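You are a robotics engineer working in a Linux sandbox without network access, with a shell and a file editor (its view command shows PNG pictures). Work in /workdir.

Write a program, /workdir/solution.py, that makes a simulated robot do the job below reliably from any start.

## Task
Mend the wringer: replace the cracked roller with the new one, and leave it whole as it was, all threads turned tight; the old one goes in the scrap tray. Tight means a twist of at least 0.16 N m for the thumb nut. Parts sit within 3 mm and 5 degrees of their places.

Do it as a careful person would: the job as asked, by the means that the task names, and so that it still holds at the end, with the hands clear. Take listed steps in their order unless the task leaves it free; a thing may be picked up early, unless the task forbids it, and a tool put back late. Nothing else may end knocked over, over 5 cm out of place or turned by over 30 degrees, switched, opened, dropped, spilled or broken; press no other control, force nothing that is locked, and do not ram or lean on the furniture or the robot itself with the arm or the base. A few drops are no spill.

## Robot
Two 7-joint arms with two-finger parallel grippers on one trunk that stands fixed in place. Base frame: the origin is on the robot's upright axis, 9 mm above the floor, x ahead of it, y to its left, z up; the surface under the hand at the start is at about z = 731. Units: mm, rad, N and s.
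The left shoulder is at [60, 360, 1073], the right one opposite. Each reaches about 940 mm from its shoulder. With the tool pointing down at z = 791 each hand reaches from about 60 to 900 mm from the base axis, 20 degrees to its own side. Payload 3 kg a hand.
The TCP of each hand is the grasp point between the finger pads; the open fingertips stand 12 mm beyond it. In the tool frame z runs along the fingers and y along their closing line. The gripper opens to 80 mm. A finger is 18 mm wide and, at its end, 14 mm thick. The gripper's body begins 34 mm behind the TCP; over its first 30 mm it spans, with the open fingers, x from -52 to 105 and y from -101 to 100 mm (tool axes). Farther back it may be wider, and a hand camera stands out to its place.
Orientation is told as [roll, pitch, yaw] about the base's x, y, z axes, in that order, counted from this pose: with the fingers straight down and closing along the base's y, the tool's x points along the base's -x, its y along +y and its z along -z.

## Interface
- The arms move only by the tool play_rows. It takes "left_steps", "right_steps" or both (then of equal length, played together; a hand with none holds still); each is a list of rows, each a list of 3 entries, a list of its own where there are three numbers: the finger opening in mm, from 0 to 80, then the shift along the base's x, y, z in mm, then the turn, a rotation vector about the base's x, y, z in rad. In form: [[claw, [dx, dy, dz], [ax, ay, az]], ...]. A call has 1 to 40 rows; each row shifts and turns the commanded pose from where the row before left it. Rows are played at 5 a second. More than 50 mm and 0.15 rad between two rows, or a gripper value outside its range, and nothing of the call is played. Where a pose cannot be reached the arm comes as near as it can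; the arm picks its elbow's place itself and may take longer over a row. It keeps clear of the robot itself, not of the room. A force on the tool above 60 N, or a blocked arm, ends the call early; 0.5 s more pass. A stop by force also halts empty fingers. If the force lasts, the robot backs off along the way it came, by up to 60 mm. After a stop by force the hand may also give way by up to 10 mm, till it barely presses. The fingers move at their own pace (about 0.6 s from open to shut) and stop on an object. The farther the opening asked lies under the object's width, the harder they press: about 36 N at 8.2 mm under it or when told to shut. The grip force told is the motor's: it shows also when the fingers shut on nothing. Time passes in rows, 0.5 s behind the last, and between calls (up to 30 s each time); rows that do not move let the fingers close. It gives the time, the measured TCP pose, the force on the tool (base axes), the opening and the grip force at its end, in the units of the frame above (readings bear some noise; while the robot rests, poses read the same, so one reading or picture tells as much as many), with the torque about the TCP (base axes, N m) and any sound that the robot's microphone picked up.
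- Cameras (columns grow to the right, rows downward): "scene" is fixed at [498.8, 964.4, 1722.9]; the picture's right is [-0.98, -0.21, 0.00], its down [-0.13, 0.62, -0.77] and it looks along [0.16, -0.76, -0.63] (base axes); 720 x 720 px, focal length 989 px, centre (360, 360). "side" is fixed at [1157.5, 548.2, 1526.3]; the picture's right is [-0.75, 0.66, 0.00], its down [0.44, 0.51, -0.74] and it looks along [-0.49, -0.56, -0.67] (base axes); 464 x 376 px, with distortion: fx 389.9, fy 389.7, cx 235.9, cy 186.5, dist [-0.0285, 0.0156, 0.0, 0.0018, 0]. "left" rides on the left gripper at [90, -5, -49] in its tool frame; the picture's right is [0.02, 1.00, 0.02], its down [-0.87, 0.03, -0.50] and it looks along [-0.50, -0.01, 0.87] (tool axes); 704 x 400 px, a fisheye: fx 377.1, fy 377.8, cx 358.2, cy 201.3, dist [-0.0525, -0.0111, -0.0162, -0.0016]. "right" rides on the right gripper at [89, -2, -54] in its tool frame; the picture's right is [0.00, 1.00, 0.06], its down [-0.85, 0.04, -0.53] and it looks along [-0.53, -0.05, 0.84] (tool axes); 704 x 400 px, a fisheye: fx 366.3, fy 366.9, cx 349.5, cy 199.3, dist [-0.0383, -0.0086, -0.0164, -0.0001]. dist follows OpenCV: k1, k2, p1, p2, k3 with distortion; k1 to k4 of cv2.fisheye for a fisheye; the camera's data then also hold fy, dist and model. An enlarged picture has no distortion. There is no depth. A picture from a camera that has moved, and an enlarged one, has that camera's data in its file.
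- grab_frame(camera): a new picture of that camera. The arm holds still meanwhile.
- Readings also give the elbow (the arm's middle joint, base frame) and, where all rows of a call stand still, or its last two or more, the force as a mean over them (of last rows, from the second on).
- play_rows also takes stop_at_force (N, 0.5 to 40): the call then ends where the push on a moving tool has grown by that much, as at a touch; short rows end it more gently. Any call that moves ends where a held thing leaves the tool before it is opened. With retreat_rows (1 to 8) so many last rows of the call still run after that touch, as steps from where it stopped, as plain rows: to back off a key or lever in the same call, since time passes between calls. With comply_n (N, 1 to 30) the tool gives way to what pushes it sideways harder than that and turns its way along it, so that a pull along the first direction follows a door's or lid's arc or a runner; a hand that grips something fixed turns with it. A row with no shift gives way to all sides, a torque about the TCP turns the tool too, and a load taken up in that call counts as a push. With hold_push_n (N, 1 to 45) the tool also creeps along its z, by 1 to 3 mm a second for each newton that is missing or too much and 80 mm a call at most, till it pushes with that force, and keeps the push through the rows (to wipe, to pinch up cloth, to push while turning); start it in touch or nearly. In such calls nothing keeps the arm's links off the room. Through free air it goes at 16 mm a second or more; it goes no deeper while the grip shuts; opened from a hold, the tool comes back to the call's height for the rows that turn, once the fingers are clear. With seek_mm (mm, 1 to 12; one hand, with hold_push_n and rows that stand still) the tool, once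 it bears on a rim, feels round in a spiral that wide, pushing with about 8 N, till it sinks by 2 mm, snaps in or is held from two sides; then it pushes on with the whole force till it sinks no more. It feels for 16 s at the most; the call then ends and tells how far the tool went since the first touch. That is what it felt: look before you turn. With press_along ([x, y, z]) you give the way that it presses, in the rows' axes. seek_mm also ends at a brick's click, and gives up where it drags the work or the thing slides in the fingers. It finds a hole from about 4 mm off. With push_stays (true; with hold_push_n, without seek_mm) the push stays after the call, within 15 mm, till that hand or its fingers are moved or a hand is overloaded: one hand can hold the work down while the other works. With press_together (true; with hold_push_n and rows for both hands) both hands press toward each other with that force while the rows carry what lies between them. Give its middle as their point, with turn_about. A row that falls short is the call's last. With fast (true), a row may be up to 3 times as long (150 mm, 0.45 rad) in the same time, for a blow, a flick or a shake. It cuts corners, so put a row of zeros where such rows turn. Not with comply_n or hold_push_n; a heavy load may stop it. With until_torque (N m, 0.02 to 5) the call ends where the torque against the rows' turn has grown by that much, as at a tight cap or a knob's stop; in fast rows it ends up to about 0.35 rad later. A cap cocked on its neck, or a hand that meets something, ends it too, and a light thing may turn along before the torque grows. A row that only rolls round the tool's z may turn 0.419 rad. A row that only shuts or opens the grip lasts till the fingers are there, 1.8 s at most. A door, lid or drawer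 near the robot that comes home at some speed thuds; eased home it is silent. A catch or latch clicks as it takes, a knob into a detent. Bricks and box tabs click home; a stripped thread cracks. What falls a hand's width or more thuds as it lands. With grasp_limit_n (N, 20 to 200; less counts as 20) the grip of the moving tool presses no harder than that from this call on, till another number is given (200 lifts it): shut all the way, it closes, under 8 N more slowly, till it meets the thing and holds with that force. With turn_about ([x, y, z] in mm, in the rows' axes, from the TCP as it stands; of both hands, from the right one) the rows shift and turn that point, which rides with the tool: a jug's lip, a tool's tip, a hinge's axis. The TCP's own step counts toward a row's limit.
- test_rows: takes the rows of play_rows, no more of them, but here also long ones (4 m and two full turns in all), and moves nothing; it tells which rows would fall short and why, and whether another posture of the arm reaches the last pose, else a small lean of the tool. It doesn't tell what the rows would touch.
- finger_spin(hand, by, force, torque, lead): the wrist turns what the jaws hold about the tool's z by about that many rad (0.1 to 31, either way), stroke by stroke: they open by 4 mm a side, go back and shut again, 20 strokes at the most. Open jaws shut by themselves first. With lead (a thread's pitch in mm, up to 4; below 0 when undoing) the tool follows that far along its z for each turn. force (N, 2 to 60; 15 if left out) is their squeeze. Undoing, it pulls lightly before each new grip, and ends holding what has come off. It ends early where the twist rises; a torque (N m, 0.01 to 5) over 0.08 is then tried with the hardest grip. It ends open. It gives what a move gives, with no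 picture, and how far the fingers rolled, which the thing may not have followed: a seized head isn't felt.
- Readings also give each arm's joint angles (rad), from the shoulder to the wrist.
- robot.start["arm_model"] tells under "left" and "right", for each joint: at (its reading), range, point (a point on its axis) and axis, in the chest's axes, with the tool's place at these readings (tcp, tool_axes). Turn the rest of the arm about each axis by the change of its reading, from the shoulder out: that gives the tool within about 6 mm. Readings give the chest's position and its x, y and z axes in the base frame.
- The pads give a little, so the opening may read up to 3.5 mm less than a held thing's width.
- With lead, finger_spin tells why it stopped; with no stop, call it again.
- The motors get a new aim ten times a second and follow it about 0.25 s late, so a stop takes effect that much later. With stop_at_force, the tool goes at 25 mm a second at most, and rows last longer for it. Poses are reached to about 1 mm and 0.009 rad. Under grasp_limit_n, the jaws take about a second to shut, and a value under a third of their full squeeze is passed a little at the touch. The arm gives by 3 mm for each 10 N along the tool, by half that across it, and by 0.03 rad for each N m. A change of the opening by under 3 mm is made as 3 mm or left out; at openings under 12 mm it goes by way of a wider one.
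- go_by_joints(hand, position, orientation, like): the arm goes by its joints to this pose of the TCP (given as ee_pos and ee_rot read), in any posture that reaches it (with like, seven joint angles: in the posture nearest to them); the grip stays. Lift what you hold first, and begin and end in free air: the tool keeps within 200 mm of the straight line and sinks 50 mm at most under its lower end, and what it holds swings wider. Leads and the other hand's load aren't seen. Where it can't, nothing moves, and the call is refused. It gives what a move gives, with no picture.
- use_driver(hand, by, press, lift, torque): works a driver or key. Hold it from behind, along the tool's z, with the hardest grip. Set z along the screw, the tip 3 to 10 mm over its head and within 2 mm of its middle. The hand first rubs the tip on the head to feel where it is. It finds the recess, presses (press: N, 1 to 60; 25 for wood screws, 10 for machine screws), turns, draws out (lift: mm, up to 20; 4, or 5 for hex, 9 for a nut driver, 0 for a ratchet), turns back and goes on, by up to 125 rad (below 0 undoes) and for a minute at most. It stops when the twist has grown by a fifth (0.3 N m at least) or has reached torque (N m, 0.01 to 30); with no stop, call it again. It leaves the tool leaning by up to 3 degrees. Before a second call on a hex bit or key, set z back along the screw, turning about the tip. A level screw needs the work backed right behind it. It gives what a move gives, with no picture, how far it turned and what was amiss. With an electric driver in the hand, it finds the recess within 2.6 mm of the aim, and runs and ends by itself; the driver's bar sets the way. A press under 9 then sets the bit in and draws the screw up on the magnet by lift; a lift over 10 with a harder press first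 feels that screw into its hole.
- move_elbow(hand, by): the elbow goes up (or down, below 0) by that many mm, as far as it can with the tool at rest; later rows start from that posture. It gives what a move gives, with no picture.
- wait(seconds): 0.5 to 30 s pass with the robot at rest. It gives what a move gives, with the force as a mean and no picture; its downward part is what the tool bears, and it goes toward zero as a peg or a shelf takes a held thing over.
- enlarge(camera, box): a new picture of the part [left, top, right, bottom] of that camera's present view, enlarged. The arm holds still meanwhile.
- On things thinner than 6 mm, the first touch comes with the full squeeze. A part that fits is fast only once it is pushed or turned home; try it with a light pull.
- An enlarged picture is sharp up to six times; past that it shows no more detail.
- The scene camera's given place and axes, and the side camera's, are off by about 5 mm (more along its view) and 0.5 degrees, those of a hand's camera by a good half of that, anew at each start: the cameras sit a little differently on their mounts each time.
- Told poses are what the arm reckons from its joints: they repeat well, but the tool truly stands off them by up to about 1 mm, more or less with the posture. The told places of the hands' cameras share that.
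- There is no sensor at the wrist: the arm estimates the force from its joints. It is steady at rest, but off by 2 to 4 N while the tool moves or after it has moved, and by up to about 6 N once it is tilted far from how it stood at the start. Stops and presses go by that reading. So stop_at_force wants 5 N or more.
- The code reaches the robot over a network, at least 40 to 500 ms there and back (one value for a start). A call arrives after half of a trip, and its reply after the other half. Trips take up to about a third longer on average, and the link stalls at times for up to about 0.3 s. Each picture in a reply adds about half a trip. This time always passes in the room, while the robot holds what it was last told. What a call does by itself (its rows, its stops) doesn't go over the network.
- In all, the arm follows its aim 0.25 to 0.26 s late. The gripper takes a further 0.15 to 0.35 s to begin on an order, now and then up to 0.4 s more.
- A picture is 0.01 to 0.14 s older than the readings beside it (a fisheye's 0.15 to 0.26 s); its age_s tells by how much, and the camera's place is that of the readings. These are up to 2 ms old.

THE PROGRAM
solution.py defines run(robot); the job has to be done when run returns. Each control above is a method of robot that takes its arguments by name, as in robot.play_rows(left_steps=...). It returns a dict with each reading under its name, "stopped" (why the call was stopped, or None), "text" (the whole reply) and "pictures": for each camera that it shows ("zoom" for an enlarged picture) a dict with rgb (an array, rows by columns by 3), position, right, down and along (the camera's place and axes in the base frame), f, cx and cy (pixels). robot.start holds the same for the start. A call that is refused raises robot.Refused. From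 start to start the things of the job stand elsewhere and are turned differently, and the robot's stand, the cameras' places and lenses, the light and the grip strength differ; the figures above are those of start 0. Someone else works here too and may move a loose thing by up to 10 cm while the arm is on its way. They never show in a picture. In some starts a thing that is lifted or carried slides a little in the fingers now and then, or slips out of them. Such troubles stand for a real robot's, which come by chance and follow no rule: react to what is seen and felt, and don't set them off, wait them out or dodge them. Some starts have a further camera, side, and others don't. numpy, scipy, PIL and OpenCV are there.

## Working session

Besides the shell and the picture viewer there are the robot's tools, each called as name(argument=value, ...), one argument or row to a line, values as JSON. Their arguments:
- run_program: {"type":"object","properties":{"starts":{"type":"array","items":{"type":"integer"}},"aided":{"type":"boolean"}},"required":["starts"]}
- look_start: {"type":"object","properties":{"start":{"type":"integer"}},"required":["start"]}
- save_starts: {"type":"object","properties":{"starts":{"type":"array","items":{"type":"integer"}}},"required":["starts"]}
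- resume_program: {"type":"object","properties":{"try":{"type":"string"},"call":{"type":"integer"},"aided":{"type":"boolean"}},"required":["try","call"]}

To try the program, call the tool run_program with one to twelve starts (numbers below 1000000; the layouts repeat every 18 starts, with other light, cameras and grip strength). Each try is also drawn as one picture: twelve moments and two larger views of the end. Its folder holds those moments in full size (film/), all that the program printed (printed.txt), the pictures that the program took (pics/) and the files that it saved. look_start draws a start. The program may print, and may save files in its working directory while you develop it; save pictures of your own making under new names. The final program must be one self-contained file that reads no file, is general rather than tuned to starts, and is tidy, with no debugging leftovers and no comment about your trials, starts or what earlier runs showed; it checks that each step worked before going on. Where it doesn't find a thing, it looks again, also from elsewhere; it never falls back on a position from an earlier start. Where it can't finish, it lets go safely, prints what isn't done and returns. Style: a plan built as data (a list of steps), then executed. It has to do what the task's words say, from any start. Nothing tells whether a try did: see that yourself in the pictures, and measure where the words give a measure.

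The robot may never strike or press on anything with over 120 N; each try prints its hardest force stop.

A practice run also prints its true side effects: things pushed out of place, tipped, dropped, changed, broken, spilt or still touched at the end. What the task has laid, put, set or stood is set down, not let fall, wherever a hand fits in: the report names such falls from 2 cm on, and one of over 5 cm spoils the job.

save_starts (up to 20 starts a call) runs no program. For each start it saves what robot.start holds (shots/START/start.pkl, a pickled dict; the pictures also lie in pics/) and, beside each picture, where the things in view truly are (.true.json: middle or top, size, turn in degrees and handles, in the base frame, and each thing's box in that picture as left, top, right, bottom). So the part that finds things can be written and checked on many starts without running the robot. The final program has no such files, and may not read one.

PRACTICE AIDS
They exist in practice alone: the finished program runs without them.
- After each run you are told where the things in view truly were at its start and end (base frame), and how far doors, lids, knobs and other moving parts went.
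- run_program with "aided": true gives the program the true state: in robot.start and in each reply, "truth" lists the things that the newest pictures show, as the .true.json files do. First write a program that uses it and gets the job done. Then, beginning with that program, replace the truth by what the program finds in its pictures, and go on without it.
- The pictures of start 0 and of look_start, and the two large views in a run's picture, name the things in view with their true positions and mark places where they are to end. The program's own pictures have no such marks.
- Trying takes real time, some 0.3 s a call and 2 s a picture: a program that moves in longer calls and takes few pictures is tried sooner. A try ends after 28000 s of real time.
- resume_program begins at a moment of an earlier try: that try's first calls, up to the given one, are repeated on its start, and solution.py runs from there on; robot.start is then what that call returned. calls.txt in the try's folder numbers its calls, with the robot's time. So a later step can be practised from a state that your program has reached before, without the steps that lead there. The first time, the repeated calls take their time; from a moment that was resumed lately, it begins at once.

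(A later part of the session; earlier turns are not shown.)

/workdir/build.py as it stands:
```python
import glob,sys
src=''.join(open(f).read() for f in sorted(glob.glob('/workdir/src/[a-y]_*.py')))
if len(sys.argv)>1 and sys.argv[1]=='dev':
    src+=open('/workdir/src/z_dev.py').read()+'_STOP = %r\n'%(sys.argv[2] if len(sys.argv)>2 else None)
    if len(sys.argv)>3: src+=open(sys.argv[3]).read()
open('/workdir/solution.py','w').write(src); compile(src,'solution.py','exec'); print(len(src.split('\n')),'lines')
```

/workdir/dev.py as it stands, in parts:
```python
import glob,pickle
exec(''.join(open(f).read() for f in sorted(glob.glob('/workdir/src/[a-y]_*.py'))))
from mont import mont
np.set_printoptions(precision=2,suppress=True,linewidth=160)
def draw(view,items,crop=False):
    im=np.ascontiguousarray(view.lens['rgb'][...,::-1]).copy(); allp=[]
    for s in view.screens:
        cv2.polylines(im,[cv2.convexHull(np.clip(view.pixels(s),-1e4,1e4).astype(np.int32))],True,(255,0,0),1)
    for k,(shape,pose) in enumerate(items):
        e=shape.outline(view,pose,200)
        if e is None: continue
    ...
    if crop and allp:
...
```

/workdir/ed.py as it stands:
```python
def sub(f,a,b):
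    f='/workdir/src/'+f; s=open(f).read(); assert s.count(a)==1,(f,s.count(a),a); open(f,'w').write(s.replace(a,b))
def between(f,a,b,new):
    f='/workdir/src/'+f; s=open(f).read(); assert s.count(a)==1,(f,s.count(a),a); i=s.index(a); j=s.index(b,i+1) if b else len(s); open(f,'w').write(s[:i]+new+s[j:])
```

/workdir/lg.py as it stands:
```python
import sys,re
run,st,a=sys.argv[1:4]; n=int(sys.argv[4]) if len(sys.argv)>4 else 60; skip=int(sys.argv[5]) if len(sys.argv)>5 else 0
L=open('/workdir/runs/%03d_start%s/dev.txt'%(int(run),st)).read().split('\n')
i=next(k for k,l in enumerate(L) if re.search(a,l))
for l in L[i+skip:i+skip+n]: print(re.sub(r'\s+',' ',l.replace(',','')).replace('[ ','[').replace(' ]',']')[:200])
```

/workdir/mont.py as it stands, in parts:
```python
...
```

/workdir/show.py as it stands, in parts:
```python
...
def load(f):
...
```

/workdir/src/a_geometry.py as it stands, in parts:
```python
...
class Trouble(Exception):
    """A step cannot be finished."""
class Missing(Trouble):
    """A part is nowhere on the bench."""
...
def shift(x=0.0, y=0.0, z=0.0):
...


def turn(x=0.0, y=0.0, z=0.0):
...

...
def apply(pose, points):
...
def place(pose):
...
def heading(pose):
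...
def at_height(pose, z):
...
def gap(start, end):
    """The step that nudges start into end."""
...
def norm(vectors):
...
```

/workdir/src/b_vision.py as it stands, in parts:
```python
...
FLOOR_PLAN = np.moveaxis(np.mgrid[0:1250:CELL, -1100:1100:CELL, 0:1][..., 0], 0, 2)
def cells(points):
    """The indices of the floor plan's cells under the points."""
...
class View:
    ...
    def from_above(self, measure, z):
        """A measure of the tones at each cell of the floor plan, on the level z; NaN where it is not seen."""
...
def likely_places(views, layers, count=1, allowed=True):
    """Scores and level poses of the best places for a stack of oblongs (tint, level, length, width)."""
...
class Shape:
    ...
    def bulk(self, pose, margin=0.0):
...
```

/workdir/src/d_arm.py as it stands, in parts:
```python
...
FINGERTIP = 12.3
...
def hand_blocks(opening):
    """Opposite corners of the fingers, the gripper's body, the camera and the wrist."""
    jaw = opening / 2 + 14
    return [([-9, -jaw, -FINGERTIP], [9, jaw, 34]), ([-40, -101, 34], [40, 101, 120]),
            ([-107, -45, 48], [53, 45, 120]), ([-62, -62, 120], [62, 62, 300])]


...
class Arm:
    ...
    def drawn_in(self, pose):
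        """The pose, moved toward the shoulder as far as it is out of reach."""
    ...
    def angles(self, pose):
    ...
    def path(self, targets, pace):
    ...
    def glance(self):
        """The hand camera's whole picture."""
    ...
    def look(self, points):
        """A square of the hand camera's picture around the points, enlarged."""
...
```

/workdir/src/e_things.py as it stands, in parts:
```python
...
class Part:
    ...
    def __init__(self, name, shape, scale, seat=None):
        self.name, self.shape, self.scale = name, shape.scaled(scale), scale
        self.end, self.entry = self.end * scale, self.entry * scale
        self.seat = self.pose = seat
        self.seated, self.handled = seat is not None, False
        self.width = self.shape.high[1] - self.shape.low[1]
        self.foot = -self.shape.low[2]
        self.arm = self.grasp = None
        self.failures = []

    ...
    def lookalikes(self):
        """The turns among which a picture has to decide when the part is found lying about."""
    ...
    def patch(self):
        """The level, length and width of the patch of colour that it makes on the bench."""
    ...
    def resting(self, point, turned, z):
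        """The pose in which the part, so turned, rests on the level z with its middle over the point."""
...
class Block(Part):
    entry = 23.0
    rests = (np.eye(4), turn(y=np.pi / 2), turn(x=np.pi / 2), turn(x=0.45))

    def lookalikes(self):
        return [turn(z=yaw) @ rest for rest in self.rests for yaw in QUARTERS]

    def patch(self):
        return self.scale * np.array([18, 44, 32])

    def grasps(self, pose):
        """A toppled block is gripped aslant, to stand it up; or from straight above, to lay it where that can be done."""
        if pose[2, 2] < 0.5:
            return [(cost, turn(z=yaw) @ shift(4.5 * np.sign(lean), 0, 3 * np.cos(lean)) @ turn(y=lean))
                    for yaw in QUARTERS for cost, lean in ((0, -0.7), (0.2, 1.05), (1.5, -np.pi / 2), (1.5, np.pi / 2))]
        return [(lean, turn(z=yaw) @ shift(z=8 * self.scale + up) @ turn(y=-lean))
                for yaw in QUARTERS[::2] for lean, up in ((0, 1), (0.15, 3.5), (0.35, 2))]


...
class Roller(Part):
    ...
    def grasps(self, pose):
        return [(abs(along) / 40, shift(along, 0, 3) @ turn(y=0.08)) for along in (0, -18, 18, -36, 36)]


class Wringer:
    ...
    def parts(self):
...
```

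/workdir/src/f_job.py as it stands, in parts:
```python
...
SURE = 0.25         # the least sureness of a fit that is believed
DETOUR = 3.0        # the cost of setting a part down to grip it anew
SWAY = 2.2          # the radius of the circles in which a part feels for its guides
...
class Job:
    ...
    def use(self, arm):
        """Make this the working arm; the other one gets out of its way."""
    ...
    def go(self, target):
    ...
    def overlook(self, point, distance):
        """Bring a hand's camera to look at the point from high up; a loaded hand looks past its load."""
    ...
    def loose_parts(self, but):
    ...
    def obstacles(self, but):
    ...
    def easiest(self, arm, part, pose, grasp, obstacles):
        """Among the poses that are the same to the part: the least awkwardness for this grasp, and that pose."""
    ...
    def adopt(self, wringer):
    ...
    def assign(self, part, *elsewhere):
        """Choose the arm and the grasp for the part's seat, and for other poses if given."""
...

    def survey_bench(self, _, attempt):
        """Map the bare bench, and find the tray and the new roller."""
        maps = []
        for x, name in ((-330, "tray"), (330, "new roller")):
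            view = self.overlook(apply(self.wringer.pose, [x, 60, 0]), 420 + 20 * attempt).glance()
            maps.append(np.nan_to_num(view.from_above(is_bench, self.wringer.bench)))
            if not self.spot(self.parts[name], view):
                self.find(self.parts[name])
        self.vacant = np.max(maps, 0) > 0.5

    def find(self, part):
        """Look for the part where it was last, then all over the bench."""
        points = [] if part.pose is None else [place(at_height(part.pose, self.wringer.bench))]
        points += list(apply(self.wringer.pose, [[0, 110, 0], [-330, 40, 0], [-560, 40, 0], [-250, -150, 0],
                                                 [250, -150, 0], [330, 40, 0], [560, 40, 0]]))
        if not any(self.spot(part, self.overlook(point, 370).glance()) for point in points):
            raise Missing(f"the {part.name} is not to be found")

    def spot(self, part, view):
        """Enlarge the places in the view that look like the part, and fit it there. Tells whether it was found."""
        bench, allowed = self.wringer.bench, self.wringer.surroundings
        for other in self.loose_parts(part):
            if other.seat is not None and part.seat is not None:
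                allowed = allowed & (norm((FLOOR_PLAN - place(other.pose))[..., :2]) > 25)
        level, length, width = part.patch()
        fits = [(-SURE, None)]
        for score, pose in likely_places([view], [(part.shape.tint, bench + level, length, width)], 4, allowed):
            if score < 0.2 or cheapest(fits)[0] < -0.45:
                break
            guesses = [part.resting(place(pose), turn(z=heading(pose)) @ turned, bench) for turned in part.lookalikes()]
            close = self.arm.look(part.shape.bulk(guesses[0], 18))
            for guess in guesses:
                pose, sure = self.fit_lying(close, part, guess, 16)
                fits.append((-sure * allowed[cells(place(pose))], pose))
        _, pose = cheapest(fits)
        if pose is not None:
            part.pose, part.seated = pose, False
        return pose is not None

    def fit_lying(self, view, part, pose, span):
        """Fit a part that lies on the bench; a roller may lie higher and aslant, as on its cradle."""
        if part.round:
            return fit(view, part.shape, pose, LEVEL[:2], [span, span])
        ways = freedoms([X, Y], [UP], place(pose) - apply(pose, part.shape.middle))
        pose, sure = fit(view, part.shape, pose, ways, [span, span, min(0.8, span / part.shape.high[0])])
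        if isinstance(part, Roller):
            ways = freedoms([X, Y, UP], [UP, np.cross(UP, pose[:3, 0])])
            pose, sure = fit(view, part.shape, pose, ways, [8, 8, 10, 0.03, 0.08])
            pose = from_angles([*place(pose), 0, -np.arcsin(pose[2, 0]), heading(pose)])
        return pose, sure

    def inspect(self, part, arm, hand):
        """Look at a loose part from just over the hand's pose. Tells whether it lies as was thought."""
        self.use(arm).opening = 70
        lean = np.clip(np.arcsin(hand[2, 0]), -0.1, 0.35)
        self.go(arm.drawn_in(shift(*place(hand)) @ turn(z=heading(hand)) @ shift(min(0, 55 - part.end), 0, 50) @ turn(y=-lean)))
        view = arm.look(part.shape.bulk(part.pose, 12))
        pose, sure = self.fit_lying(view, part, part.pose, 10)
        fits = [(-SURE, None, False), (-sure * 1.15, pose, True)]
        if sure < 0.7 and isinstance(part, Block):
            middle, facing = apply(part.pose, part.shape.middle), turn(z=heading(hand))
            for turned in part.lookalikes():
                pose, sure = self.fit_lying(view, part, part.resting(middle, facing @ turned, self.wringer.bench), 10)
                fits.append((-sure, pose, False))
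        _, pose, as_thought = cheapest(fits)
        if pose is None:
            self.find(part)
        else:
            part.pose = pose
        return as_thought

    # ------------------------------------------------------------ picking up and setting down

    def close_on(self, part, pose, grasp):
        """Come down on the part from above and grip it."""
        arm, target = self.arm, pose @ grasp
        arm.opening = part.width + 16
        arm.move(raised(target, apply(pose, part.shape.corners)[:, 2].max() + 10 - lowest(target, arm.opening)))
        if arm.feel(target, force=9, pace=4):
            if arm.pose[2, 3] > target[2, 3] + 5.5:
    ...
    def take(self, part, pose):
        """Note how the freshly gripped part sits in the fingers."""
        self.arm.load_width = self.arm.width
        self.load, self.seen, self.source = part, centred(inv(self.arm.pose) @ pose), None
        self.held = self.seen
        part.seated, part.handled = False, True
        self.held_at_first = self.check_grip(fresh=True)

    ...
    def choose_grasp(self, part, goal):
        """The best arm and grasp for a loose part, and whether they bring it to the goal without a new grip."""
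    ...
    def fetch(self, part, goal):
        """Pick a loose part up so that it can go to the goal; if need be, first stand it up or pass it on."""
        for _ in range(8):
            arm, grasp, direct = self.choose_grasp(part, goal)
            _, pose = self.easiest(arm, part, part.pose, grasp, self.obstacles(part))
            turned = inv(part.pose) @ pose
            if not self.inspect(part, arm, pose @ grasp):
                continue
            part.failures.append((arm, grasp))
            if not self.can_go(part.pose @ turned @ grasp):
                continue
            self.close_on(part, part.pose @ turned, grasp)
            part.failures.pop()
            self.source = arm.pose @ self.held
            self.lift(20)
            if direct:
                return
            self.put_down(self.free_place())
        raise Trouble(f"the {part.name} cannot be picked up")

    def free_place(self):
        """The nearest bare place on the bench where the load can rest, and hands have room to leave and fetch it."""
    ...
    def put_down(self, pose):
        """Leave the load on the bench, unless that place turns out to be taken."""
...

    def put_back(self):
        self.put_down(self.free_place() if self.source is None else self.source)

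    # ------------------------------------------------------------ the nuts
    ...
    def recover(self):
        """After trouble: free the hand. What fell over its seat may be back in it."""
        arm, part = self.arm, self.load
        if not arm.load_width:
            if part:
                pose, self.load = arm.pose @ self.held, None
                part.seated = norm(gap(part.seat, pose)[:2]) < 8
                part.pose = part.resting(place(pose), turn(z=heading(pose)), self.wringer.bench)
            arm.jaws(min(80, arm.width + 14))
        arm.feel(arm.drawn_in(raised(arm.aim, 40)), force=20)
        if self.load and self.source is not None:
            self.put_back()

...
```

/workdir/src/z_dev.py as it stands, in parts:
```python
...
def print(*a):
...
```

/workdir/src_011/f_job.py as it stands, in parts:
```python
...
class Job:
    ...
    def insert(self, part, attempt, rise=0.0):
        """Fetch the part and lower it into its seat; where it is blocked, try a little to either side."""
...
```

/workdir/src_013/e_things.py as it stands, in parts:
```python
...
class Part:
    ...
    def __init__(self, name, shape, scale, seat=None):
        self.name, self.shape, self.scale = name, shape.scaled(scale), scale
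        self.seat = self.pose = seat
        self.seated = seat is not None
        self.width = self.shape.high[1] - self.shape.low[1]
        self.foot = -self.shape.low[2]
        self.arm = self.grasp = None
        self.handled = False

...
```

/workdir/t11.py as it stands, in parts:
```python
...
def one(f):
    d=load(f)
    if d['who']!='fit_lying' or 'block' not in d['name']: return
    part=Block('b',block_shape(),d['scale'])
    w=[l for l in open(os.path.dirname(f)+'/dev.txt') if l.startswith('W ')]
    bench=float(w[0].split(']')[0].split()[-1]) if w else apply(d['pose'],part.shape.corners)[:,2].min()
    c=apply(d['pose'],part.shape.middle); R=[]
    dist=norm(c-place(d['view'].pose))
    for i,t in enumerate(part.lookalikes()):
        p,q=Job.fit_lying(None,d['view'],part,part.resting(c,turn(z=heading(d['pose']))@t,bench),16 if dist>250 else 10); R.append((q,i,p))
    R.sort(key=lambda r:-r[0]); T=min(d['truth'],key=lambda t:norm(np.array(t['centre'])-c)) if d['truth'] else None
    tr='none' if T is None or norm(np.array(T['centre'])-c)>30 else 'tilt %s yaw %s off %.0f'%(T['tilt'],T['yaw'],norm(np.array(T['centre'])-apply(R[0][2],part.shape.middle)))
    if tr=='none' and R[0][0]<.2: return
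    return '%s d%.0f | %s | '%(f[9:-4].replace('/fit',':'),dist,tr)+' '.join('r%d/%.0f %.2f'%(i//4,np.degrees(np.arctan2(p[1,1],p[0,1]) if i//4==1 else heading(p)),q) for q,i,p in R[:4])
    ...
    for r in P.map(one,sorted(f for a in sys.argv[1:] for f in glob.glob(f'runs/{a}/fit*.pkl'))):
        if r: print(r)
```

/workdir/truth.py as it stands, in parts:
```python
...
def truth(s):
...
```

```bash
cd /workdir; kill -- -$(cat /tmp/bash_jobs.1000/f44e3f55e3c0/pid); python - <<'E'
s=open('t11.py').read()
s=s.replace("    for i,t in enumerate(part.look","    near=any(norm(np.array(t['centre'])-c)<30 for t in d['truth'])\n    if int(f[-7:-4])>(60 if 'start4/' in f else 110) or (not near and int(f[-7:-4])%3): return\n    for i,t in enumerate(part.look").replace('Pool(4)','Pool(2)').replace('P.map','P.imap').replace('print(r)','print(r,flush=True)')
open('t11.py','w').write("import os; os.environ['OMP_NUM_THREADS']=os.environ['OPENBLAS_NUM_THREADS']='1'\n"+s)
E
time timeout 560 python t11.py '012_*'
```

```text
start0:032 d138 | tilt 0 yaw -96.0 off 1 | r0/-95 0.84 r0/84 0.72 r0/-5 0.39 r0/174 0.38
start0:036 d155 | tilt 0 yaw -96.0 off 1 | r0/-96 0.83 r0/84 0.81 r3/-5 0.52 r0/174 0.41
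start1:036 d152 | tilt 0 yaw -91.0 off 1 | r0/-90 0.60 r0/90 0.60 r3/179 0.37 r0/-0 0.33
start1:040 d151 | tilt 0 yaw -91.0 off 7 | r3/1 0.43 r0/-91 0.38 r0/89 0.38 r1/-1 0.23
start11:071 d131 | tilt 0 yaw -94.0 off 1 | r0/85 0.47 r0/-95 0.47 r0/-6 0.26 r0/175 0.24
start11:072 d499 | none | r0/-25 0.28 r0/155 0.27 r3/161 0.26 r1/162 0.26
start11:076 d498 | tilt 0 yaw -94.0 off 2 | r0/87 0.79 r0/-93 0.79 r3/8 0.53 r2/94 0.46
start11:077 d131 | tilt 0 yaw -94.0 off 1 | r0/85 0.50 r0/-94 0.49 r0/175 0.47 r0/-5 0.47
start11:092 d342 | tilt 90 yaw -15.0 off 1 | r2/165 0.58 r1/165 0.41 r3/-105 0.28 r2/165 0.26
start11:099 d489 | none | r3/-102 0.20 r0/-77 0.18 r0/105 0.18 r3/-172 0.16
start11:100 d305 | tilt 90 yaw -15.0 off 1 | r2/165 0.50 r1/165 0.39 r2/165 0.23 r0/-106 0.21
start11:102 d271 | none | r0/-93 0.22 r0/175 0.20 r0/-5 0.20 r0/86 0.18
start11:105 d338 | tilt 90 yaw -15.0 off 2 | r2/165 0.46 r2/-16 0.34 r1/165 0.33 r1/-14 0.30
start13:032 d133 | tilt 0 yaw -49.0 off 0 | r0/131 0.59 r0/-49 0.59 r0/41 0.29 r0/-139 0.29
start13:035 d132 | tilt 0 yaw -50.0 off 0 | r0/-49 0.61 r0/131 0.61 r0/41 0.30 r0/-139 0.30
start13:038 d149 | tilt 0 yaw -49.0 off 0 | r0/-49 0.82 r0/131 0.82 r3/-141 0.52 r0/-139 0.39
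start13:044 d149 | tilt 0 yaw -49.0 off 1 | r0/131 0.63 r0/-49 0.62 r3/-140 0.41 r0/41 0.35
start14:032 d151 | tilt 0 yaw -88.0 off 0 | r0/-87 0.60 r0/93 0.60 r3/-178 0.47 r0/3 0.35
start14:036 d148 | tilt 0 yaw -88.0 off 0 | r0/93 0.64 r0/-87 0.60 r3/2 0.42 r0/3 0.31
start16:034 d145 | tilt 0 yaw -84.0 off 7 | r3/-174 0.47 r0/-85 0.45 r0/95 0.45 r0/-176 0.31
start16:038 d147 | tilt 0 yaw -84.0 off 1 | r0/-84 0.86 r0/96 0.86 r0/6 0.40 r3/6 0.40
start3:043 d149 | tilt 0 yaw -90.0 off 1 | r0/90 0.83 r0/-90 0.83 r0/0 0.38 r0/-180 0.38
start3:047 d145 | tilt 0 yaw -90.0 off 1 | r0/90 0.81 r0/-90 0.57 r3/0 0.49 r0/180 0.28
start4:036 d386 | tilt 0 yaw -90.0 off 1 | r0/90 0.32 r0/-90 0.30 r0/-180 0.23 r0/0 0.22
start4:037 d150 | tilt 0 yaw -90.0 off 1 | r0/90 0.86 r0/-90 0.86 r0/180 0.41 r0/-0 0.40
start4:048 d150 | none | r0/-90 0.54 r0/90 0.54 r3/180 0.36 r1/-176 0.27
start4:057 d1054 | none | r2/125 0.53 r1/124 0.41 r2/-72 0.38 r2/48 0.38
start4:060 d287 | none | r0/-12 0.21 r0/168 0.21 r0/78 0.20 r0/-102 0.20
start7:032 d160 | tilt 0 yaw -87.0 off 7 | r3/-174 0.44 r0/94 0.39 r0/-86 0.39 r1/-177 0.27
start7:038 d160 | tilt 0 yaw -86.0 off 2 | r0/94 0.83 r0/-86 0.83 r0/4 0.40 r0/-176 0.40
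real	1m59.714s
user	3m50.328s
sys	0m6.470s
```

```bash
cd /workdir; cat > /tmp/e4.py <<'E'
import sys; sys.path.insert(0,'/workdir')
from ed import *
sub('e_things.py',', turn(x=0.45))',')')
sub('e_things.py','''        self.seated, self.handled = seat is not None, False
''','''        self.seated = seat is not None
        self.handled = False    # it has been out of its seat
        self.astray = False     # it may not lie as its pose says
''')
between('f_job.py','    def survey_bench','    def fit_lying','''    def survey_bench(self, _, attempt):
        """Map the bare bench, and find the tray and the new roller."""
        maps = []
        for x, name in ((-330, "tray"), (330, "new roller")):
            view = self.overlook(apply(self.wringer.pose, [x, 60, 0]), 420 + 20 * attempt).glance()
            maps.append(np.nan_to_num(view.from_above(is_bench, self.wringer.bench)))
            self.find(self.parts[name], view)
        self.vacant = np.max(maps, 0) > 0.5

    def find(self, part, *views):
        """Look for the part in the given views, then where it was last, then all over the bench."""
        points = [] if part.pose is None else [place(at_height(part.pose, self.wringer.bench))]
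        points += list(apply(self.wringer.pose, [[0, 110, 0], [-330, 40, 0], [-560, 40, 0], [-250, -150, 0],
                                                 [250, -150, 0], [330, 40, 0], [560, 40, 0]]))
        views = itertools.chain(views, (self.overlook(point, 370).glance() for point in points))
        best = SURE
        for sure, pose in itertools.chain.from_iterable(self.spot(part, view) for view in views):
            if sure > best:
                best, part.pose, part.seated, part.astray = sure, pose, False, False
            if sure > CERTAIN:
                return
        if best == SURE:
            raise Missing(f"the {part.name} is not to be found")

    def spot(self, part, view):
        """Enlarge the places in the view that look like the part. Yields the best fit at each, and how sure it is."""
        bench, allowed = self.wringer.bench, self.wringer.surroundings
        for other in self.loose_parts(part):
            if "tray" not in (other.name, part.name):
                allowed = allowed & (norm((FLOOR_PLAN - place(other.pose))[..., :2]) > 25)
        level, length, width = part.patch()
        for score, rough in likely_places([view], [(part.shape.tint, bench + level, length, width)], 3, allowed):
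            if score > 0.2:
                guesses = [part.resting(place(rough), turn(z=heading(rough)) @ t, bench) for t in part.lookalikes()]
                close = self.arm.look(part.shape.bulk(guesses[0], 18))
                pose, sure = max((self.fit_lying(close, part, guess, 16) for guess in guesses), key=lambda f: f[1])
                yield sure * allowed[cells(place(pose))], pose

''')
between('f_job.py','    def inspect','    # ------------------------------------------------------------ picking','''    def inspect(self, part, arm, hand):
        """Look at a loose part from just over the hand's pose on it."""
        self.use(arm).opening = 70
        stand = shift(min(0, 55 - part.end), 0, 50) @ turn(y=np.clip(-np.arcsin(hand[2, 0]), -0.35, 0.1))
        self.go(arm.drawn_in(shift(*place(hand)) @ turn(z=heading(hand)) @ stand))
        pose, sure = self.fit_lying(arm.look(part.shape.bulk(part.pose, 12)), part, part.pose, 10)
        part.astray = sure < SURE
        if not part.astray:
            part.pose = pose

''')
sub('f_job.py','''        for _ in range(8):
            arm, grasp''','''        for _ in range(8):
            if part.astray:
                self.find(part)
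            arm, grasp''')
sub('f_job.py','''            if not self.inspect(part, arm, pose @ grasp):
''','''            self.inspect(part, arm, pose @ grasp)
            if part.astray:
''')
sub('f_job.py','''            self.put_down(self.free_place())
        raise Trouble(f"the {part.name} cannot be picked up")''','''            self.put_down(self.free_place())
            part.astray = pose[2, 2] < 0.5
        raise Trouble(f"the {part.name} cannot be picked up")''')
sub('f_job.py','''    def put_back(self):
''','''    def put_back(self):
        self.load.astray = True
''')
sub('f_job.py','''part.seated = norm(gap(part.seat, pose)[:2]) < 8
''','''part.seated, part.astray = norm(gap(part.seat, pose)[:2]) < 8, True
''')
sub('f_job.py','''part.seated, part.handled = False, True
        self.held_at_first''','''part.seated, part.astray, part.handled = False, False, True
        self.held_at_first''')
sub('f_job.py','DETOUR = 3.0 ','CERTAIN = 0.4       # the sureness that ends a search\nDETOUR = 3.0 ')
E
python /tmp/e4.py; python build.py dev; sed -i '1i import os; os.environ["OMP_NUM_THREADS"]=os.environ["OPENBLAS_NUM_THREADS"]="1"' dev.py; cat t7.py | head -30; ls shots | tr '\n' ' '; python -c "
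import json,glob
f=glob.glob('shots/0/pics/*scene*.true.json')+glob.glob('shots/0/*scene*.true.json'); print(f); print(str(json.load(open(f[0])))[:600])"
```

```text
1529 lines
from dev import *
from truth import truth
class R: Refused=ValueError
for s in range(18):
    R.start=pickle.load(open(f'shots/{s}/start.pkl','rb')); T=truth(s)
    b=T['pressure bar'][0]; k=b['size'][0]/340; W=shift(*b['centre'])@shift(z=-177*k)@turn(z=np.radians(b['yaw']+180))
    j=Job(R); j.adopt(Wringer(W,k))
    print(s,*['%s %s r%.1f p%.2f y%.1f %.0f|'%(p.name[:1]+p.name.split()[-1][:2],p.arm.name[0].upper(),*p.arm.angles(p.seat@p.grasp)[3:],p.arm.stretch(p.seat@p.grasp)) for p in j.parts.values() if p.arm])
0 1 10 11 12 13 14 15 16 17 18 19 2 20 21 22 23 24 25 26 27 28 29 3 30 31 32 33 34 35 4 49 5 6 67 7 8 9 ['shots/0/pics/000_scene.true.json']
{'time_s': 0.0, 'things': [{'name': 'new roller', 'centre': [792.0, 205.0, 749.0], 'size': [249.0, 37.0, 37.0], 'yaw': -101.0, 'tilt': 15, 'foot_top_z': [726.0, 772.0], 'box': [205, 484, 306, 634]}, {'name': 'bearing block', 'centre': [792.0, -29.0, 867.0], 'size': [26.0, 26.0, 45.0], 'yaw': -96.0, 'tilt': 0, 'foot_top_z': [845.0, 890.0], 'box': [300, 351, 314, 383]}, {'name': 'bearing block', 'centre': [769.0, -252.0, 867.0], 'size': [26.0, 26.0, 45.0], 'yaw': -96.0, 'tilt': 0, 'foot_top_z': [845.0, 890.0], 'box': [350, 265, 365, 292]}, {'name': 'pressure bar', 'centre': [780.0, -141.0, 897.0
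```

```bash
cd /workdir; cat > t7.py <<'E'
from dev import *
from truth import truth
import time
class R: Refused=ValueError
for s in range(18):
    R.start=pickle.load(open(f'shots/{s}/start.pkl','rb')); T=truth(s)
    b=T['pressure bar'][0]; k=b['size'][0]/340; W=shift(*b['centre'])@shift(z=-177*k)@turn(z=np.radians(b['yaw']+180))
    t=time.time(); j=Job(R); j.adopt(Wringer(W,k)); P=j.parts
    n=T['new roller'][0]; P['new roller'].pose=shift(*n['centre'])@turn(z=np.radians(n['yaw']))
    n=T['scrap tray'][0]; P['tray'].pose=at_height(shift(*n['centre'])@turn(z=np.radians(n['yaw'])),W[2,3])
    fl=P['tray'].pose@shift(z=23); j.assign(P['old roller'],fl)
    out=[]
    for p in P.values():
        if p.name=='new roller':
            p.arm,p.grasp,direct=j.choose_grasp(p,p.seat); out.append('%d pick%.1f'%(direct,j.easiest(p.arm,p,p.pose,p.grasp,j.obstacles(p))[0]))
        if p.name=='old roller': out.append('tray%.1f'%j.easiest(p.arm,p,fl,p.grasp,j.wringer.bulk)[0])
        if p.arm:
            c,pose=j.easiest(p.arm,p,p.seat,p.grasp,j.wringer.bulk); a=p.arm.angles(pose@p.grasp)
            out.append('%s %s%s %.1f|'%(p.name[:1]+p.name.split()[-1][:1],p.arm.name[0].upper(),' %+.0f'%p.grasp[0,3]*bool(p.end)+' %.2f'%(a[3] if 'roller' in p.name else a[4]),c))
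    print(s,*out,'%.0fs'%(time.time()-t))
E
python t7.py
```

```text
Traceback (most recent call last):
  File "/workdir/t7.py", line 10, in <module>
    n=T['scrap tray'][0]; P['tray'].pose=at_height(shift(*n['centre'])@turn(z=np.radians(n['yaw'])),W[2,3])
                                                          ~^^^^^^^^^^
KeyError: 'centre'
```

```bash
cd /workdir; python -c "
from truth import truth; print(truth(0)['scrap tray'][0])"; sed -i "s/P\['tray'\].pose=at_height(shift(\*n\['centre'\])/P['tray'].pose=at_height(shift(*n.get('centre',n.get('top',n.get('top_centre'))))/" t7.py; python t7.py
```

```text
{'name': 'scrap tray', 'top': [601.0, -423.0, 735.0], 'size': [283.0, 86.0], 'yaw': -106.0}
0 bb R +0 0.00 0.4| tray0.3 or R +0 0.00 0.4| 1 pick0.4 nr L -18 0.65 1.0| ln L -0.35 12.3| lb R -0.35 0.4| rn R 0.00 12.3| rb R 0.00 0.4| 1s
1 bb R +0 -0.08 0.4| tray0.5 or R +18 -0.13 0.5| 1 pick0.4 nr R -18 0.00 0.4| ln L 0.00 12.3| lb L 0.00 0.4| rn R 0.00 12.3| rb R 0.00 0.4| 1s
2 bb R +0 0.00 0.4| tray0.4 or R +0 0.00 0.4| 1 pick0.3 nr L +0 0.52 0.9| ln L 0.00 13.0| lb L -0.15 0.8| rn R 0.00 12.3| rb R 0.00 0.4| 1s
3 bb R +0 0.00 0.4| tray0.3 or R +0 0.00 0.4| 1 pick0.3 nr L +0 0.39 0.8| ln L 0.00 12.3| lb L -0.15 0.4| rn R 0.00 12.3| rb R 0.00 0.4| 1s
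4 bb R +0 0.00 0.4| tray0.7 or R +36 -0.13 0.5| 1 pick0.5 nr R +0 0.00 0.4| ln L 0.00 12.3| lb L 0.00 0.5| rn R 0.00 12.3| rb R 0.00 0.4| 1s
5 bb R +0 0.00 0.4| tray0.3 or R +0 0.00 0.4| 1 pick0.4 nr L +0 0.39 0.7| ln L 0.00 12.3| lb L 0.00 0.4| rn R 0.00 12.3| rb R 0.00 0.4| 1s
6 bb R +0 -0.08 0.4| tray0.3 or R +0 -0.13 0.5| 1 pick0.3 nr L +0 0.26 0.6| ln L 0.00 12.4| lb L 0.00 0.4| rn R 0.00 12.3| rb R 0.00 0.4| 1s
7 bb L +0 -0.15 0.4| tray0.3 or R -18 -0.13 0.5| 1 pick0.4 nr L +0 0.13 0.5| ln L 0.00 12.3| lb L 0.00 0.4| rn R 0.00 12.4| rb R 0.00 0.4| 1s
8 bb R +0 0.00 0.4| tray0.5 or R +0 0.00 0.4| 1 pick0.6 nr R -36 0.00 0.4| ln L -0.35 12.3| lb R -0.35 0.4| rn R 0.00 12.3| rb R 0.00 0.4| 1s
9 bb R +0 0.00 0.4| tray3.7 or R +36 0.00 0.4| 1 pick0.3 nr L +0 0.65 1.0| ln L -0.35 12.3| lb R 0.00 0.4| rn R 0.00 12.3| rb R 0.00 0.4| 1s
10 bb L +0 0.00 0.4| tray0.5 or R +0 -0.39 0.8| 1 pick0.3 nr L +0 0.13 0.5| ln L 0.00 12.3| lb L 0.00 0.4| rn R 0.00 12.6| rb R -0.15 0.4| 1s
11 bb R +0 0.00 0.4| tray0.5 or R +0 -0.00 0.4| 1 pick0.4 nr L +0 0.52 0.9| ln L -0.35 12.3| lb R -0.35 0.4| rn R 0.00 12.3| rb R 0.00 0.4| 1s
12 bb L +40 -0.08 0.4| tray0.3 or R -18 -0.26 0.6| 1 pick0.4 nr L +0 0.26 0.6| ln L 0.00 12.3| lb L 0.00 0.4| rn R 0.00 12.6| rb R -0.15 0.4| 1s
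13 bb L +0 0.00 0.3| tray0.3 or L +18 0.00 0.3| 1 pick0.2 nr L +0 0.00 0.3| ln L 0.00 12.2| lb L 0.00 0.3| rn L 0.00 12.3| rb L 0.00 0.3| 1s
14 bb R -40 -0.15 0.5| tray0.6 or R -36 -0.13 0.5| 1 pick0.4 nr L +0 0.26 0.7| ln L 0.00 12.3| lb L 0.00 0.4| rn R 0.00 12.4| rb R 0.00 0.4| 1s
15 bb R +0 0.00 0.4| tray0.3 or R -36 -0.00 0.4| 1 pick0.4 nr R +0 -0.00 0.4| ln L -0.35 12.3| lb R -0.15 0.5| rn R 0.00 12.3| rb R 0.00 0.4| 1s
16 bb L +20 -0.15 0.4| tray0.5 or R +0 -0.26 0.6| 1 pick0.4 nr L +0 0.26 0.6| ln L 0.00 12.3| lb L 0.00 0.4| rn R 0.00 12.4| rb R -0.15 0.4| 1s
17 bb L +0 -0.15 0.4| tray0.6 or R +0 -0.26 0.6| 1 pick0.4 nr L +0 0.13 0.5| ln L 0.00 12.3| lb L 0.00 0.4| rn R 0.00 12.4| rb R 0.00 0.4| 1s
```

```bash
cd /workdir; cat > /tmp/e5.py <<'E'
import sys; sys.path.insert(0,'/workdir')
from ed import *
sub('d_arm.py','''    jaw = opening / 2 + 14
    return [([-9, -jaw, -FINGERTIP], [9, jaw, 34]), ([-40, -101, 34], [40, 101, 120]),
            ([-107, -45, 48], [53, 45, 120]), ([-62, -62, 120], [62, 62, 300])]''','''    fingers = [([-9, y, -FINGERTIP], [9, y + 14, 34]) for y in (opening / 2, -opening / 2 - 14)]
    return [*fingers, ([-40, -101, 34], [40, 101, 120]), ([-107, -45, 48], [53, 45, 120]),
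            ([-62, -62, 120], [62, 62, 300])]''')
sub('e_things.py','''        return [(abs(along) / 40, shift(along, 0, 3) @ turn(y=0.08)) for along in (0, -18, 18, -36, 36)]''',
'''        return [(cost + abs(along) / 40, shift(along, 0, 3) @ turn(y=lean))
                for cost, lean in ((0, 0.08), (0.7, -0.18), (0.8, 0.3)) for along in (0, -18, 18, -36, 36)]''')
E
python /tmp/e5.py; python t7.py | sed 's/ ln.*//'; python -c "
from truth import truth; print(truth(9)['scrap tray'][0])"
```

```text
0 bb R +0 0.00 0.4| tray0.3 or R +0 0.00 0.4| 1 pick0.4 nr L -18 0.65 1.0|
1 bb R +0 -0.08 0.4| tray0.5 or R +18 -0.13 0.5| 1 pick0.4 nr R -18 0.00 0.4|
2 bb R +0 0.00 0.4| tray0.4 or R +0 0.00 0.4| 1 pick0.3 nr L +0 0.52 0.9|
3 bb R +0 0.00 0.4| tray0.3 or R +0 0.00 0.4| 1 pick0.3 nr L +0 0.39 0.8|
4 bb R +0 0.00 0.4| tray0.7 or R +36 -0.13 0.5| 1 pick0.5 nr R +0 0.00 0.4|
5 bb R +0 0.00 0.4| tray0.3 or R +0 0.00 0.4| 1 pick0.4 nr L +0 0.39 0.7|
6 bb R +0 -0.08 0.4| tray0.3 or R +0 -0.13 0.5| 1 pick0.3 nr L +0 0.26 0.6|
7 bb L +0 -0.15 0.4| tray0.3 or R -18 -0.13 0.5| 1 pick0.4 nr L +0 0.13 0.5|
8 bb R +0 0.00 0.4| tray0.5 or R +0 0.00 0.4| 1 pick0.6 nr R -36 0.00 0.4|
9 bb R +0 0.00 0.4| tray0.9 or R +36 0.00 0.4| 1 pick0.3 nr L +0 0.65 1.0|
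10 bb L +0 0.00 0.4| tray0.5 or R +0 -0.39 0.8| 1 pick0.3 nr L +0 0.13 0.5|
11 bb R +0 0.00 0.4| tray0.5 or R +0 -0.00 0.4| 1 pick0.4 nr L +0 0.52 0.9|
12 bb L +40 -0.08 0.4| tray0.3 or R -18 -0.26 0.6| 1 pick0.4 nr L +0 0.26 0.6|
13 bb L +0 0.00 0.3| tray0.3 or L +18 0.00 0.3| 1 pick0.2 nr L +0 0.00 0.3|
14 bb R -40 -0.15 0.5| tray0.6 or R -36 -0.13 0.5| 1 pick0.4 nr L +0 0.26 0.7|
15 bb R +0 0.00 0.4| tray0.3 or R -36 -0.00 0.4| 1 pick0.4 nr R +0 -0.00 0.4|
16 bb L +20 -0.15 0.4| tray0.5 or R +0 -0.26 0.6| 1 pick0.4 nr L +0 0.26 0.6|
17 bb L +0 -0.15 0.4| tray0.6 or R +0 -0.26 0.6| 1 pick0.4 nr L +0 0.13 0.5|
{'name': 'scrap tray', 'top': [595.0, -419.0, 735.0], 'size': [297.0, 90.0], 'yaw': -79.0}
```

```bash
cd /workdir; python build.py dev; python -m pyflakes solution.py 2>/dev/null | head
```

```text
1530 lines
```

run_program(
  starts=[4,9],
  aided=true,
)

```text
start 4: the program ran to its end; ended at 479 s after 239 calls; force stops 5, the hardest at 198 N; side effects: none; picture: runs/014_start4/film.png
truly, at the start (base frame, mm): new roller middle [679.0, 131.0, 767.0], turned -86.0 degrees; bearing block middle [775.0, 50.0, 891.0], turned -91.0 degrees; bearing block middle [773.0, -186.0, 891.0], turned -91.0 degrees; pressure bar middle [774.0, -68.0, 922.0], turned -91.0 degrees; thumb nut middle [776.0, 81.0, 936.0], turned -91.0 degrees; thumb nut middle [773.0, -217.0, 936.0], turned -91.0 degrees; cracked roller middle [774.0, -68.0, 862.0], turned -91.0 degrees; scrap tray top [627.0, -331.0, 752.0], turned -85.0 degrees; scrap tray middle [627.0, -331.0, 763.0], turned -85.0 degrees; wringer crank middle [774.0, -86.0, 826.0], turned to -0.0 degrees (shut 0.0, open 360.0)
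truly, at the end (base frame, mm): new roller middle [679.0, 131.0, 767.0], turned -86.0 degrees; bearing block middle [776.0, 305.0, 772.0], turned -91.0 degrees; bearing block middle [604.0, -33.0, 772.0], turned -91.0 degrees; pressure bar middle [765.0, -525.0, 756.0], turned -90.0 degrees; thumb nut middle [775.0, 215.0, 755.0], turned -34.0 degrees; thumb nut middle [646.0, -104.0, 755.0], turned -116.0 degrees; cracked roller middle [628.0, -332.0, 772.0], turned 93.0 degrees; scrap tray top [628.0, -332.0, 752.0], turned -85.0 degrees; scrap tray middle [628.0, -332.0, 763.0], turned -85.0 degrees
truly, parts that move: wringer crank turns from 0 (shut) to 360 (open) degrees: -0 at the start, -0 to -0 on the way, -0 at the end
install new roller: the right hand was stopped on its way
install new roller: the right hand was stopped on its way
install new roller: the right hand was stopped on its way
install new roller: the right hand was stopped on its way
install new roller: the right hand was stopped on its way
install new roller: the right hand cannot reach [681.  88. 821.]
Not done: install new roller, install left block, install right block, install bar, run do

start 9: the program ran to its end; ended at 941 s after 537 calls; force stops 1, the hardest at 60 N; side effects: none; picture: runs/014_start9/film.png
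truly, at the start (base frame, mm): new roller middle [724.0, 217.0, 750.0], turned -84.0 degrees; bearing block middle [770.0, -43.0, 874.0], turned -97.0 degrees; bearing block middle [742.0, -277.0, 874.0], turned -97.0 degrees; pressure bar middle [756.0, -160.0, 905.0], turned -97.0 degrees; thumb nut middle [774.0, -12.0, 920.0], turned -97.0 degrees; thumb nut middle [738.0, -309.0, 920.0], turned -97.0 degrees; cracked roller middle [756.0, -160.0, 845.0], turned -97.0 degrees; scrap tray top [595.0, -419.0, 735.0], turned -79.0 degrees; scrap tray middle [595.0, -419.0, 746.0], turned -79.0 degrees; wringer crank middle [754.0, -178.0, 809.0], turned to -0.0 degrees (shut 0.0, open 360.0)
truly, at the end (base frame, mm): new roller middle [747.0, 220.0, 750.0], turned -83.0 degrees; bearing block middle [616.0, -35.0, 755.0], turned -97.0 degrees; bearing block middle [634.0, -107.0, 755.0], turned -96.0 degrees; pressure bar middle [715.0, -616.0, 739.0], turned -97.0 degrees; thumb nut middle [653.0, 26.0, 738.0], turned -37.0 degrees; thumb nut middle [634.0, -195.0, 738.0], turned -121.0 degrees; cracked roller middle [594.0, -419.0, 755.0], turned 101.0 degrees; scrap tray top [595.0, -419.0, 735.0], turned -79.0 degrees; scrap tray middle [595.0, -419.0, 746.0], turned -79.0 degrees
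truly, parts that move: wringer crank turns from 0 (shut) to 360 (open) degrees: -0 at the start, -0 to -0 on the way, -0 at the end
install new roller: the new roller does not go into its seat as it was held
install new roller: the new roller does not go into its seat as it was held
install new roller: the new roller does not go into its seat as it was held
install new roller: the new roller does not go into its seat as it was held
install new roller: the new roller does not go into its seat as it was held
install new roller: the new roller does not go into its seat as it was held
Not done: install new roller, install left block, install right block, install bar, run do
```

```bash
cd /workdir; python lg.py 014 4 'STEP install new' 26 | cut -c1-260; echo; python lg.py 014 9 'STEP install new' 42 | cut -c1-230
```

```text
STEP install new roller call 207 t 414.6
CHOOSE_GRASP new roller right [0. 0. 3. 0. 0.08 0.] True
 c208 t421.6 r 17 move [678.9 93.4 855.8] [-0.021 0.1 1.634] F [-1.6 -0.4 0.8] Tz 0.4 w 70.0 0.0 stops so far: 1 the hardest at 198 N stopped in row 17 (right hand): the force on the tool passed its l
PRINT install new roller: the right hand was stopped on its way
 c210 t424.3 r 2 jaws [679.3 92.8 857.4] [-0.016 0.096 1.632] F [-0.2 -0.4 0.8] Tz 0.05 w 79.9 0.0 stops so far: 1 the hardest at 198 N
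 c211 t426.7 r 9 feel [679.3 93.0 897.5] [-0.018 0.096 1.632] F [0.3 -0.4 0.6] Tz -0.12 w 79.9 0.1 stops so far: 1 the hardest at 198 N
CHOOSE_GRASP new roller right [0. 0. 3. 0. 0.08 0.] True
 c212 t430.0 r 8 move [681.7 87.9 908.8] [0.0 0.089 1.614] F [-1.9 -2.9 2.6] Tz 0.13 w 70.0 0.1 stops so far: 2 the hardest at 198 N stopped in row 8 (right hand): the force on the tool passed its lim
PRINT install new roller: the right hand was stopped on its way
 c214 t432.6 r 2 jaws [681.6 88.0 909.0] [0.003 0.087 1.615] F [-1.5 -2.3 1.2] Tz 0.16 w 79.9 0.1 stops so far: 2 the hardest at 198 N
 c215 t435.1 r 9 feel [681.4 88.0 948.3] [0.003 0.087 1.616] F [-1.2 -0.1 0.8] Tz -0.07 w 79.9 0.1 stops so far: 2 the hardest at 198 N
CHOOSE_GRASP new roller right [0. 0. 3. 0. 0.08 0.] True
 c216 t438.3 r 6 move [681.0 88.5 907.8] [-0.017 0.085 1.609] F [-2.1 0.5 -0.1] Tz -0.05 w 70.0 0.1 stops so far: 3 the hardest at 198 N stopped in row 6 (right hand): the force on the tool passed its
PRINT install new roller: the right hand was stopped on its way
 c218 t441.0 r 2 jaws [681.2 88.1 908.0] [-0.009 0.084 1.613] F [-1.3 -0.2 0.2] Tz 0.0 w 79.9 0.2 stops so far: 3 the hardest at 198 N
 c219 t443.4 r 9 feel [681.0 87.9 947.8] [-0.007 0.084 1.613] F [-0.9 0.7 0.2] Tz -0.12 w 79.9 0.1 stops so far: 3 the hardest at 198 N
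CHOOSE_GRASP new roller right [0. 0. 3. 0. 0.08 0.] True
 c220 t446.3 r 6 move [681.9 87.4 908.7] [0.004 0.093 1.622] F [-1.5 -0.4 2.5] Tz 0.1 w 70.0 0.0 stops so far: 4 the hardest at 198 N stopped in row 6 (right hand): the force on the tool passed its li
PRINT install new roller: the right hand was stopped on its way
 c222 t448.9 r 2 jaws [681.7 87.3 909.0] [0.007 0.093 1.623] F [-0.1 -0.7 0.7] Tz 0.09 w 79.9 0.0 stops so far: 4 the hardest at 198 N
 c223 t451.4 r 9 feel [681.5 87.7 948.8] [0.007 0.091 1.623] F [-1.1 0.2 -0.8] Tz -0.12 w 79.9 0.0 stops so far: 4 the hardest at 198 N
CHOOSE_GRASP new roller right [0. 0. 3. 0. 0.08 0.] True
 c224 t454.2 r 6 move [681.0 88.1 908.9] [0.003 0.093 1.622] F [-1.0 0.1 0.9] Tz 0.07 w 70.0 0.0 stops so far: 5 the hardest at 198 N stopped in row 6 (right hand): the force on the tool passed its li
PRINT install new roller: the right hand was stopped on its way
 c226 t456.7 r 2 jaws [680.8 88.1 909.2] [0.007 0.092 1.623] F [-1.1 -0.1 0.5] Tz 0.07 w 79.9 0.1 stops so far: 5 the hardest at 198 N
 c227 t459.2 r 9 feel [680.9 87.9 948.7] [0.007 0.091 1.623] F [0.0 -0.3 -0.4] Tz -0.15 w 79.9 0.1 stops so far: 5 the hardest at 198 N

STEP install new roller call 218 t 413.1
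CHOOSE_GRASP new roller left [0. 0. 3. 0. 0.08 0.] True
 c219 t417.2 r 6 move [399.4 -470.4 1082.3] [0.004 0.007 0.0] F [-1.5 -0.2 0.6] Tz 0.01 w 79.9 0.0
 c220 t422.1 l 16 move [716.3 264.1 797.1] [-0.002 0.098 -1.456] F [-1.3 0.0 0.6] Tz 0.0 w 70.4 0.1
FIT 28 fit_lying new roller q=0.37 d=[-1.79 -4.15 0.03] [-0.01 0. -0.48] at [726.9 218.89 744.15] err [2.9 1.89 -5.85] tilt 15 yaw -84.0/96 0.5s
FIT 29 fit_lying new roller q=0.46 d=[-0.05 0. 0.48] [-0. 1.66 -0.04] at [726.91 218.83 744.62] err [2.91 1.83 -5.38] tilt 15 yaw -84.0/96 1.5s
 c223 t426.8 l 2 move [726.2 220.1 788.1] [-0.007 0.069 -1.464] F [-0.3 0.7 0.7] Tz 0.0 w 55.3 0.1
 c224 t429.6 l 11 feel [727.5 219.8 749.8] [0.004 0.067 -1.463] F [1.1 0.5 5.7] Tz 0.11 w 55.4 0.2
 c225 t431.5 l 2 jaws [726.7 219.4 749.4] [0.002 0.067 -1.463] F [0.0 -1.0 4.6] Tz 0.18 w 38.0 31.5
FIT 30 check_grip new roller q=0.33 d=[0. 3.3 0.26] [-0. 0. 0.18] at [730.05 219.18 744.89] err [3.05 2.18 -5.11] tilt 15 yaw -84.0/-84 0.5s
 c227 t434.0 l 5 feel [726.1 220.0 768.3] [0.0 0.066 -1.462] F [-0.9 0.1 -6.1] Tz 0.05 w 38.0 32.2
 c228 t438.5 l 16 move [753.1 -158.0 902.8] [0.649 0.061 -1.64] F [1.1 -1.6 -4.9] Tz 0.22 w 38.0 32.0
FIT 31 check_grip new roller q=0.54 d=[1.23 0.12 -0.51] [0. 0.13 -0.] at [758.63 -160.42 900.85] err [6.63 0.58 -2.15] tilt 22 yaw -96.0/-96 0.5s
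 c231 t441.3 l 2 move [752.5 -156.0 888.1] [0.649 0.061 -1.64] F [0.4 -1.8 -4.6] Tz 0.15 w 38.0 31.8
 c233 t443.2 l 1 move [753.3 -157.8 888.0] [0.647 0.061 -1.65] F [-0.2 -1.9 -5.5] Tz 0.13 w 38.0 31.7
 c234 t448.8 l 25 slide_in [754.6 -157.9 878.9] [0.651 0.053 -1.648] F [-0.6 3.3 -3.4] Tz -0.13 w 38.0 32.5
 c235 t450.1 l 18 feel [754.5 -157.9 876.9] [0.655 0.056 -1.642] F [3.2 -1.2 -5.5] Tz 0.18 w 38.0 31.9 stopped in row 4 (left hand): the force on the tool changed by as much as was asked; the commande
SLIDE_IN new roller [1.64 0.04 28.45 -0.01 -0. 0.]
FIT 32 check_grip new roller q=0.61 d=[-0.09 0.56 -0.87] [-0. -0.89 -0.] at [761. -160.37 874.74] err [7. 0.63 -2.26] tilt 25 yaw -97.0/-97 0.5s
 c238 t452.9 l 2 move [752.3 -158.7 899.4] [0.653 0.056 -1.642] F [0.2 -1.9 -6.0] Tz 0.14 w 38.0 31.6
 c240 t454.8 l 1 move [754.9 -157.9 898.7] [0.653 0.056 -1.642] F [1.1 -1.4 -6.1] Tz 0.07 w 38.0 32.1
FIT 33 check_grip new roller q=0.42 d=[-0.17 0.41 -0.18] [0. -1. 0.] at [760.88 -160.02 896.89] err [5.88 0.98 -1.11] tilt 25 yaw -97.0/-97 0.5s
 c243 t457.4 l 1 move [753.1 -155.6 888.9] [0.651 0.065 -1.642] F [1.2 -1.3 -5.3] Tz 0.26 w 38.0 32.1
 c244 t463.0 l 25 slide_in [755.2 -157.4 877.8] [0.653 0.057 -1.642] F [0.8 -2.3 -4.6] Tz 0.18 w 38.0 32.1
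 c245 t464.4 l 18 feel [755.0 -156.2 876.7] [0.653 0.057 -1.642] F [3.4 -3.0 -5.7] Tz 0.4 w 38.0 31.9 stopped in row 4 (left hand): the force on the tool changed by as much as was asked; the commanded
SLIDE_IN new roller [1.88 -0.24 28.25 -0. -0. 0.]
FIT 34 check_grip new roller q=0.64 d=[-0.01 0.27 -1.33] [-0. -0.54 0.] at [761.55 -158.54 874.] err [6.55 0.46 -2.] tilt 25 yaw -97.0/-97 0.5s
 c248 t467.2 l 2 move [753.1 -155.3 900.3] [0.652 0.058 -1.643] F [1.2 -1.6 -6.1] Tz 0.08 w 38.0 32.2
 c250 t469.1 l 1 move [755.1 -156.5 899.6] [0.652 0.058 -1.643] F [0.3 -1.5 -5.4] Tz 0.11 w 38.0 32.2
FIT 35 check_grip new roller q=0.50 d=[0.14 0.18 0.24] [-0. -0. 0.] at [761.63 -159.29 897.38] err [6.63 0.71 -1.62] tilt 25 yaw -97.0/-97 0.5s
 c253 t471.8 l 2 move [752.4 -160.5 888.9] [0.651 0.066 -1.643] F [2.0 -1.3 -5.0] Tz 0.17 w 38.0 32.2
 c254 t474.4 l 25 slide_in [753.2 -157.9 882.0] [0.646 0.066 -1.644] F [0.4 0.3 -4.5] Tz -0.02 w 38.0 32.0 stopped in row 10 (left hand): the force on the tool changed by as much as was asked; the com
 c256 t476.9 l 20 feel [753.0 -160.7 881.9] [0.663 0.07 -1.618] F [3.0 0.1 -2.9] Tz -0.09 w 38.0 31.9 stopped in row 4 (left hand): the force on the tool changed by as much as was asked; the commanded
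SLIDE_IN new roller [1.21 -0.6 32.28 0. -0.01 0.02]
FIT 36 check_grip new roller q=0.59 d=[-0.23 0.27 0.38] [-0. -0.21 0.] at [759.63 -162.83 879.59] err [6.63 0.17 -1.41] tilt 26 yaw -95.0/-96 0.5s
 c259 t479.6 l 2 move [752.2 -160.2 899.1] [0.662 0.072 -1.619] F [1.1 -1.2 -5.9] Tz 0.1 w 38.0 32.0
 c260 t483.4 l 16 move [726.3 221.3 787.2] [0.002 0.073 -1.468] F [-0.9 -0.5 -5.1] Tz -0.01 w 38.0 31.7
FIT 37 check_grip new roller q=0.71 d=[0.24 -0.05 0.61] [-0. -0.31 0.] at [729.73 219.58 779.95] err [3.73 1.58 -5.05] tilt 12 yaw -84.0/-84 0.5s
 c263 t486.4 l 3 move [726.1 221.4 761.6] [-0.002 0.073 -1.468] F [0.0 -0.4 -5.3] Tz 0.07 w 38.0 31.8
 c264 t488.9 l 12 feel [725.8 220.5 750.9] [-0.004 0.075 -1.459] F [0.2 0.5 -4.9] Tz 0.11 w 38.0 32.7 stopped in row 9 (left hand): the force on the tool changed by as much as was asked; the commanded
SET_DOWN new roller -0.3
 c266 t491.2 l 2 jaws [726.8 220.6 751.2] [0.007 0.077 -1.459] F [0.1 0.1 0.9] Tz 0.16 w 52.9 0.0
```

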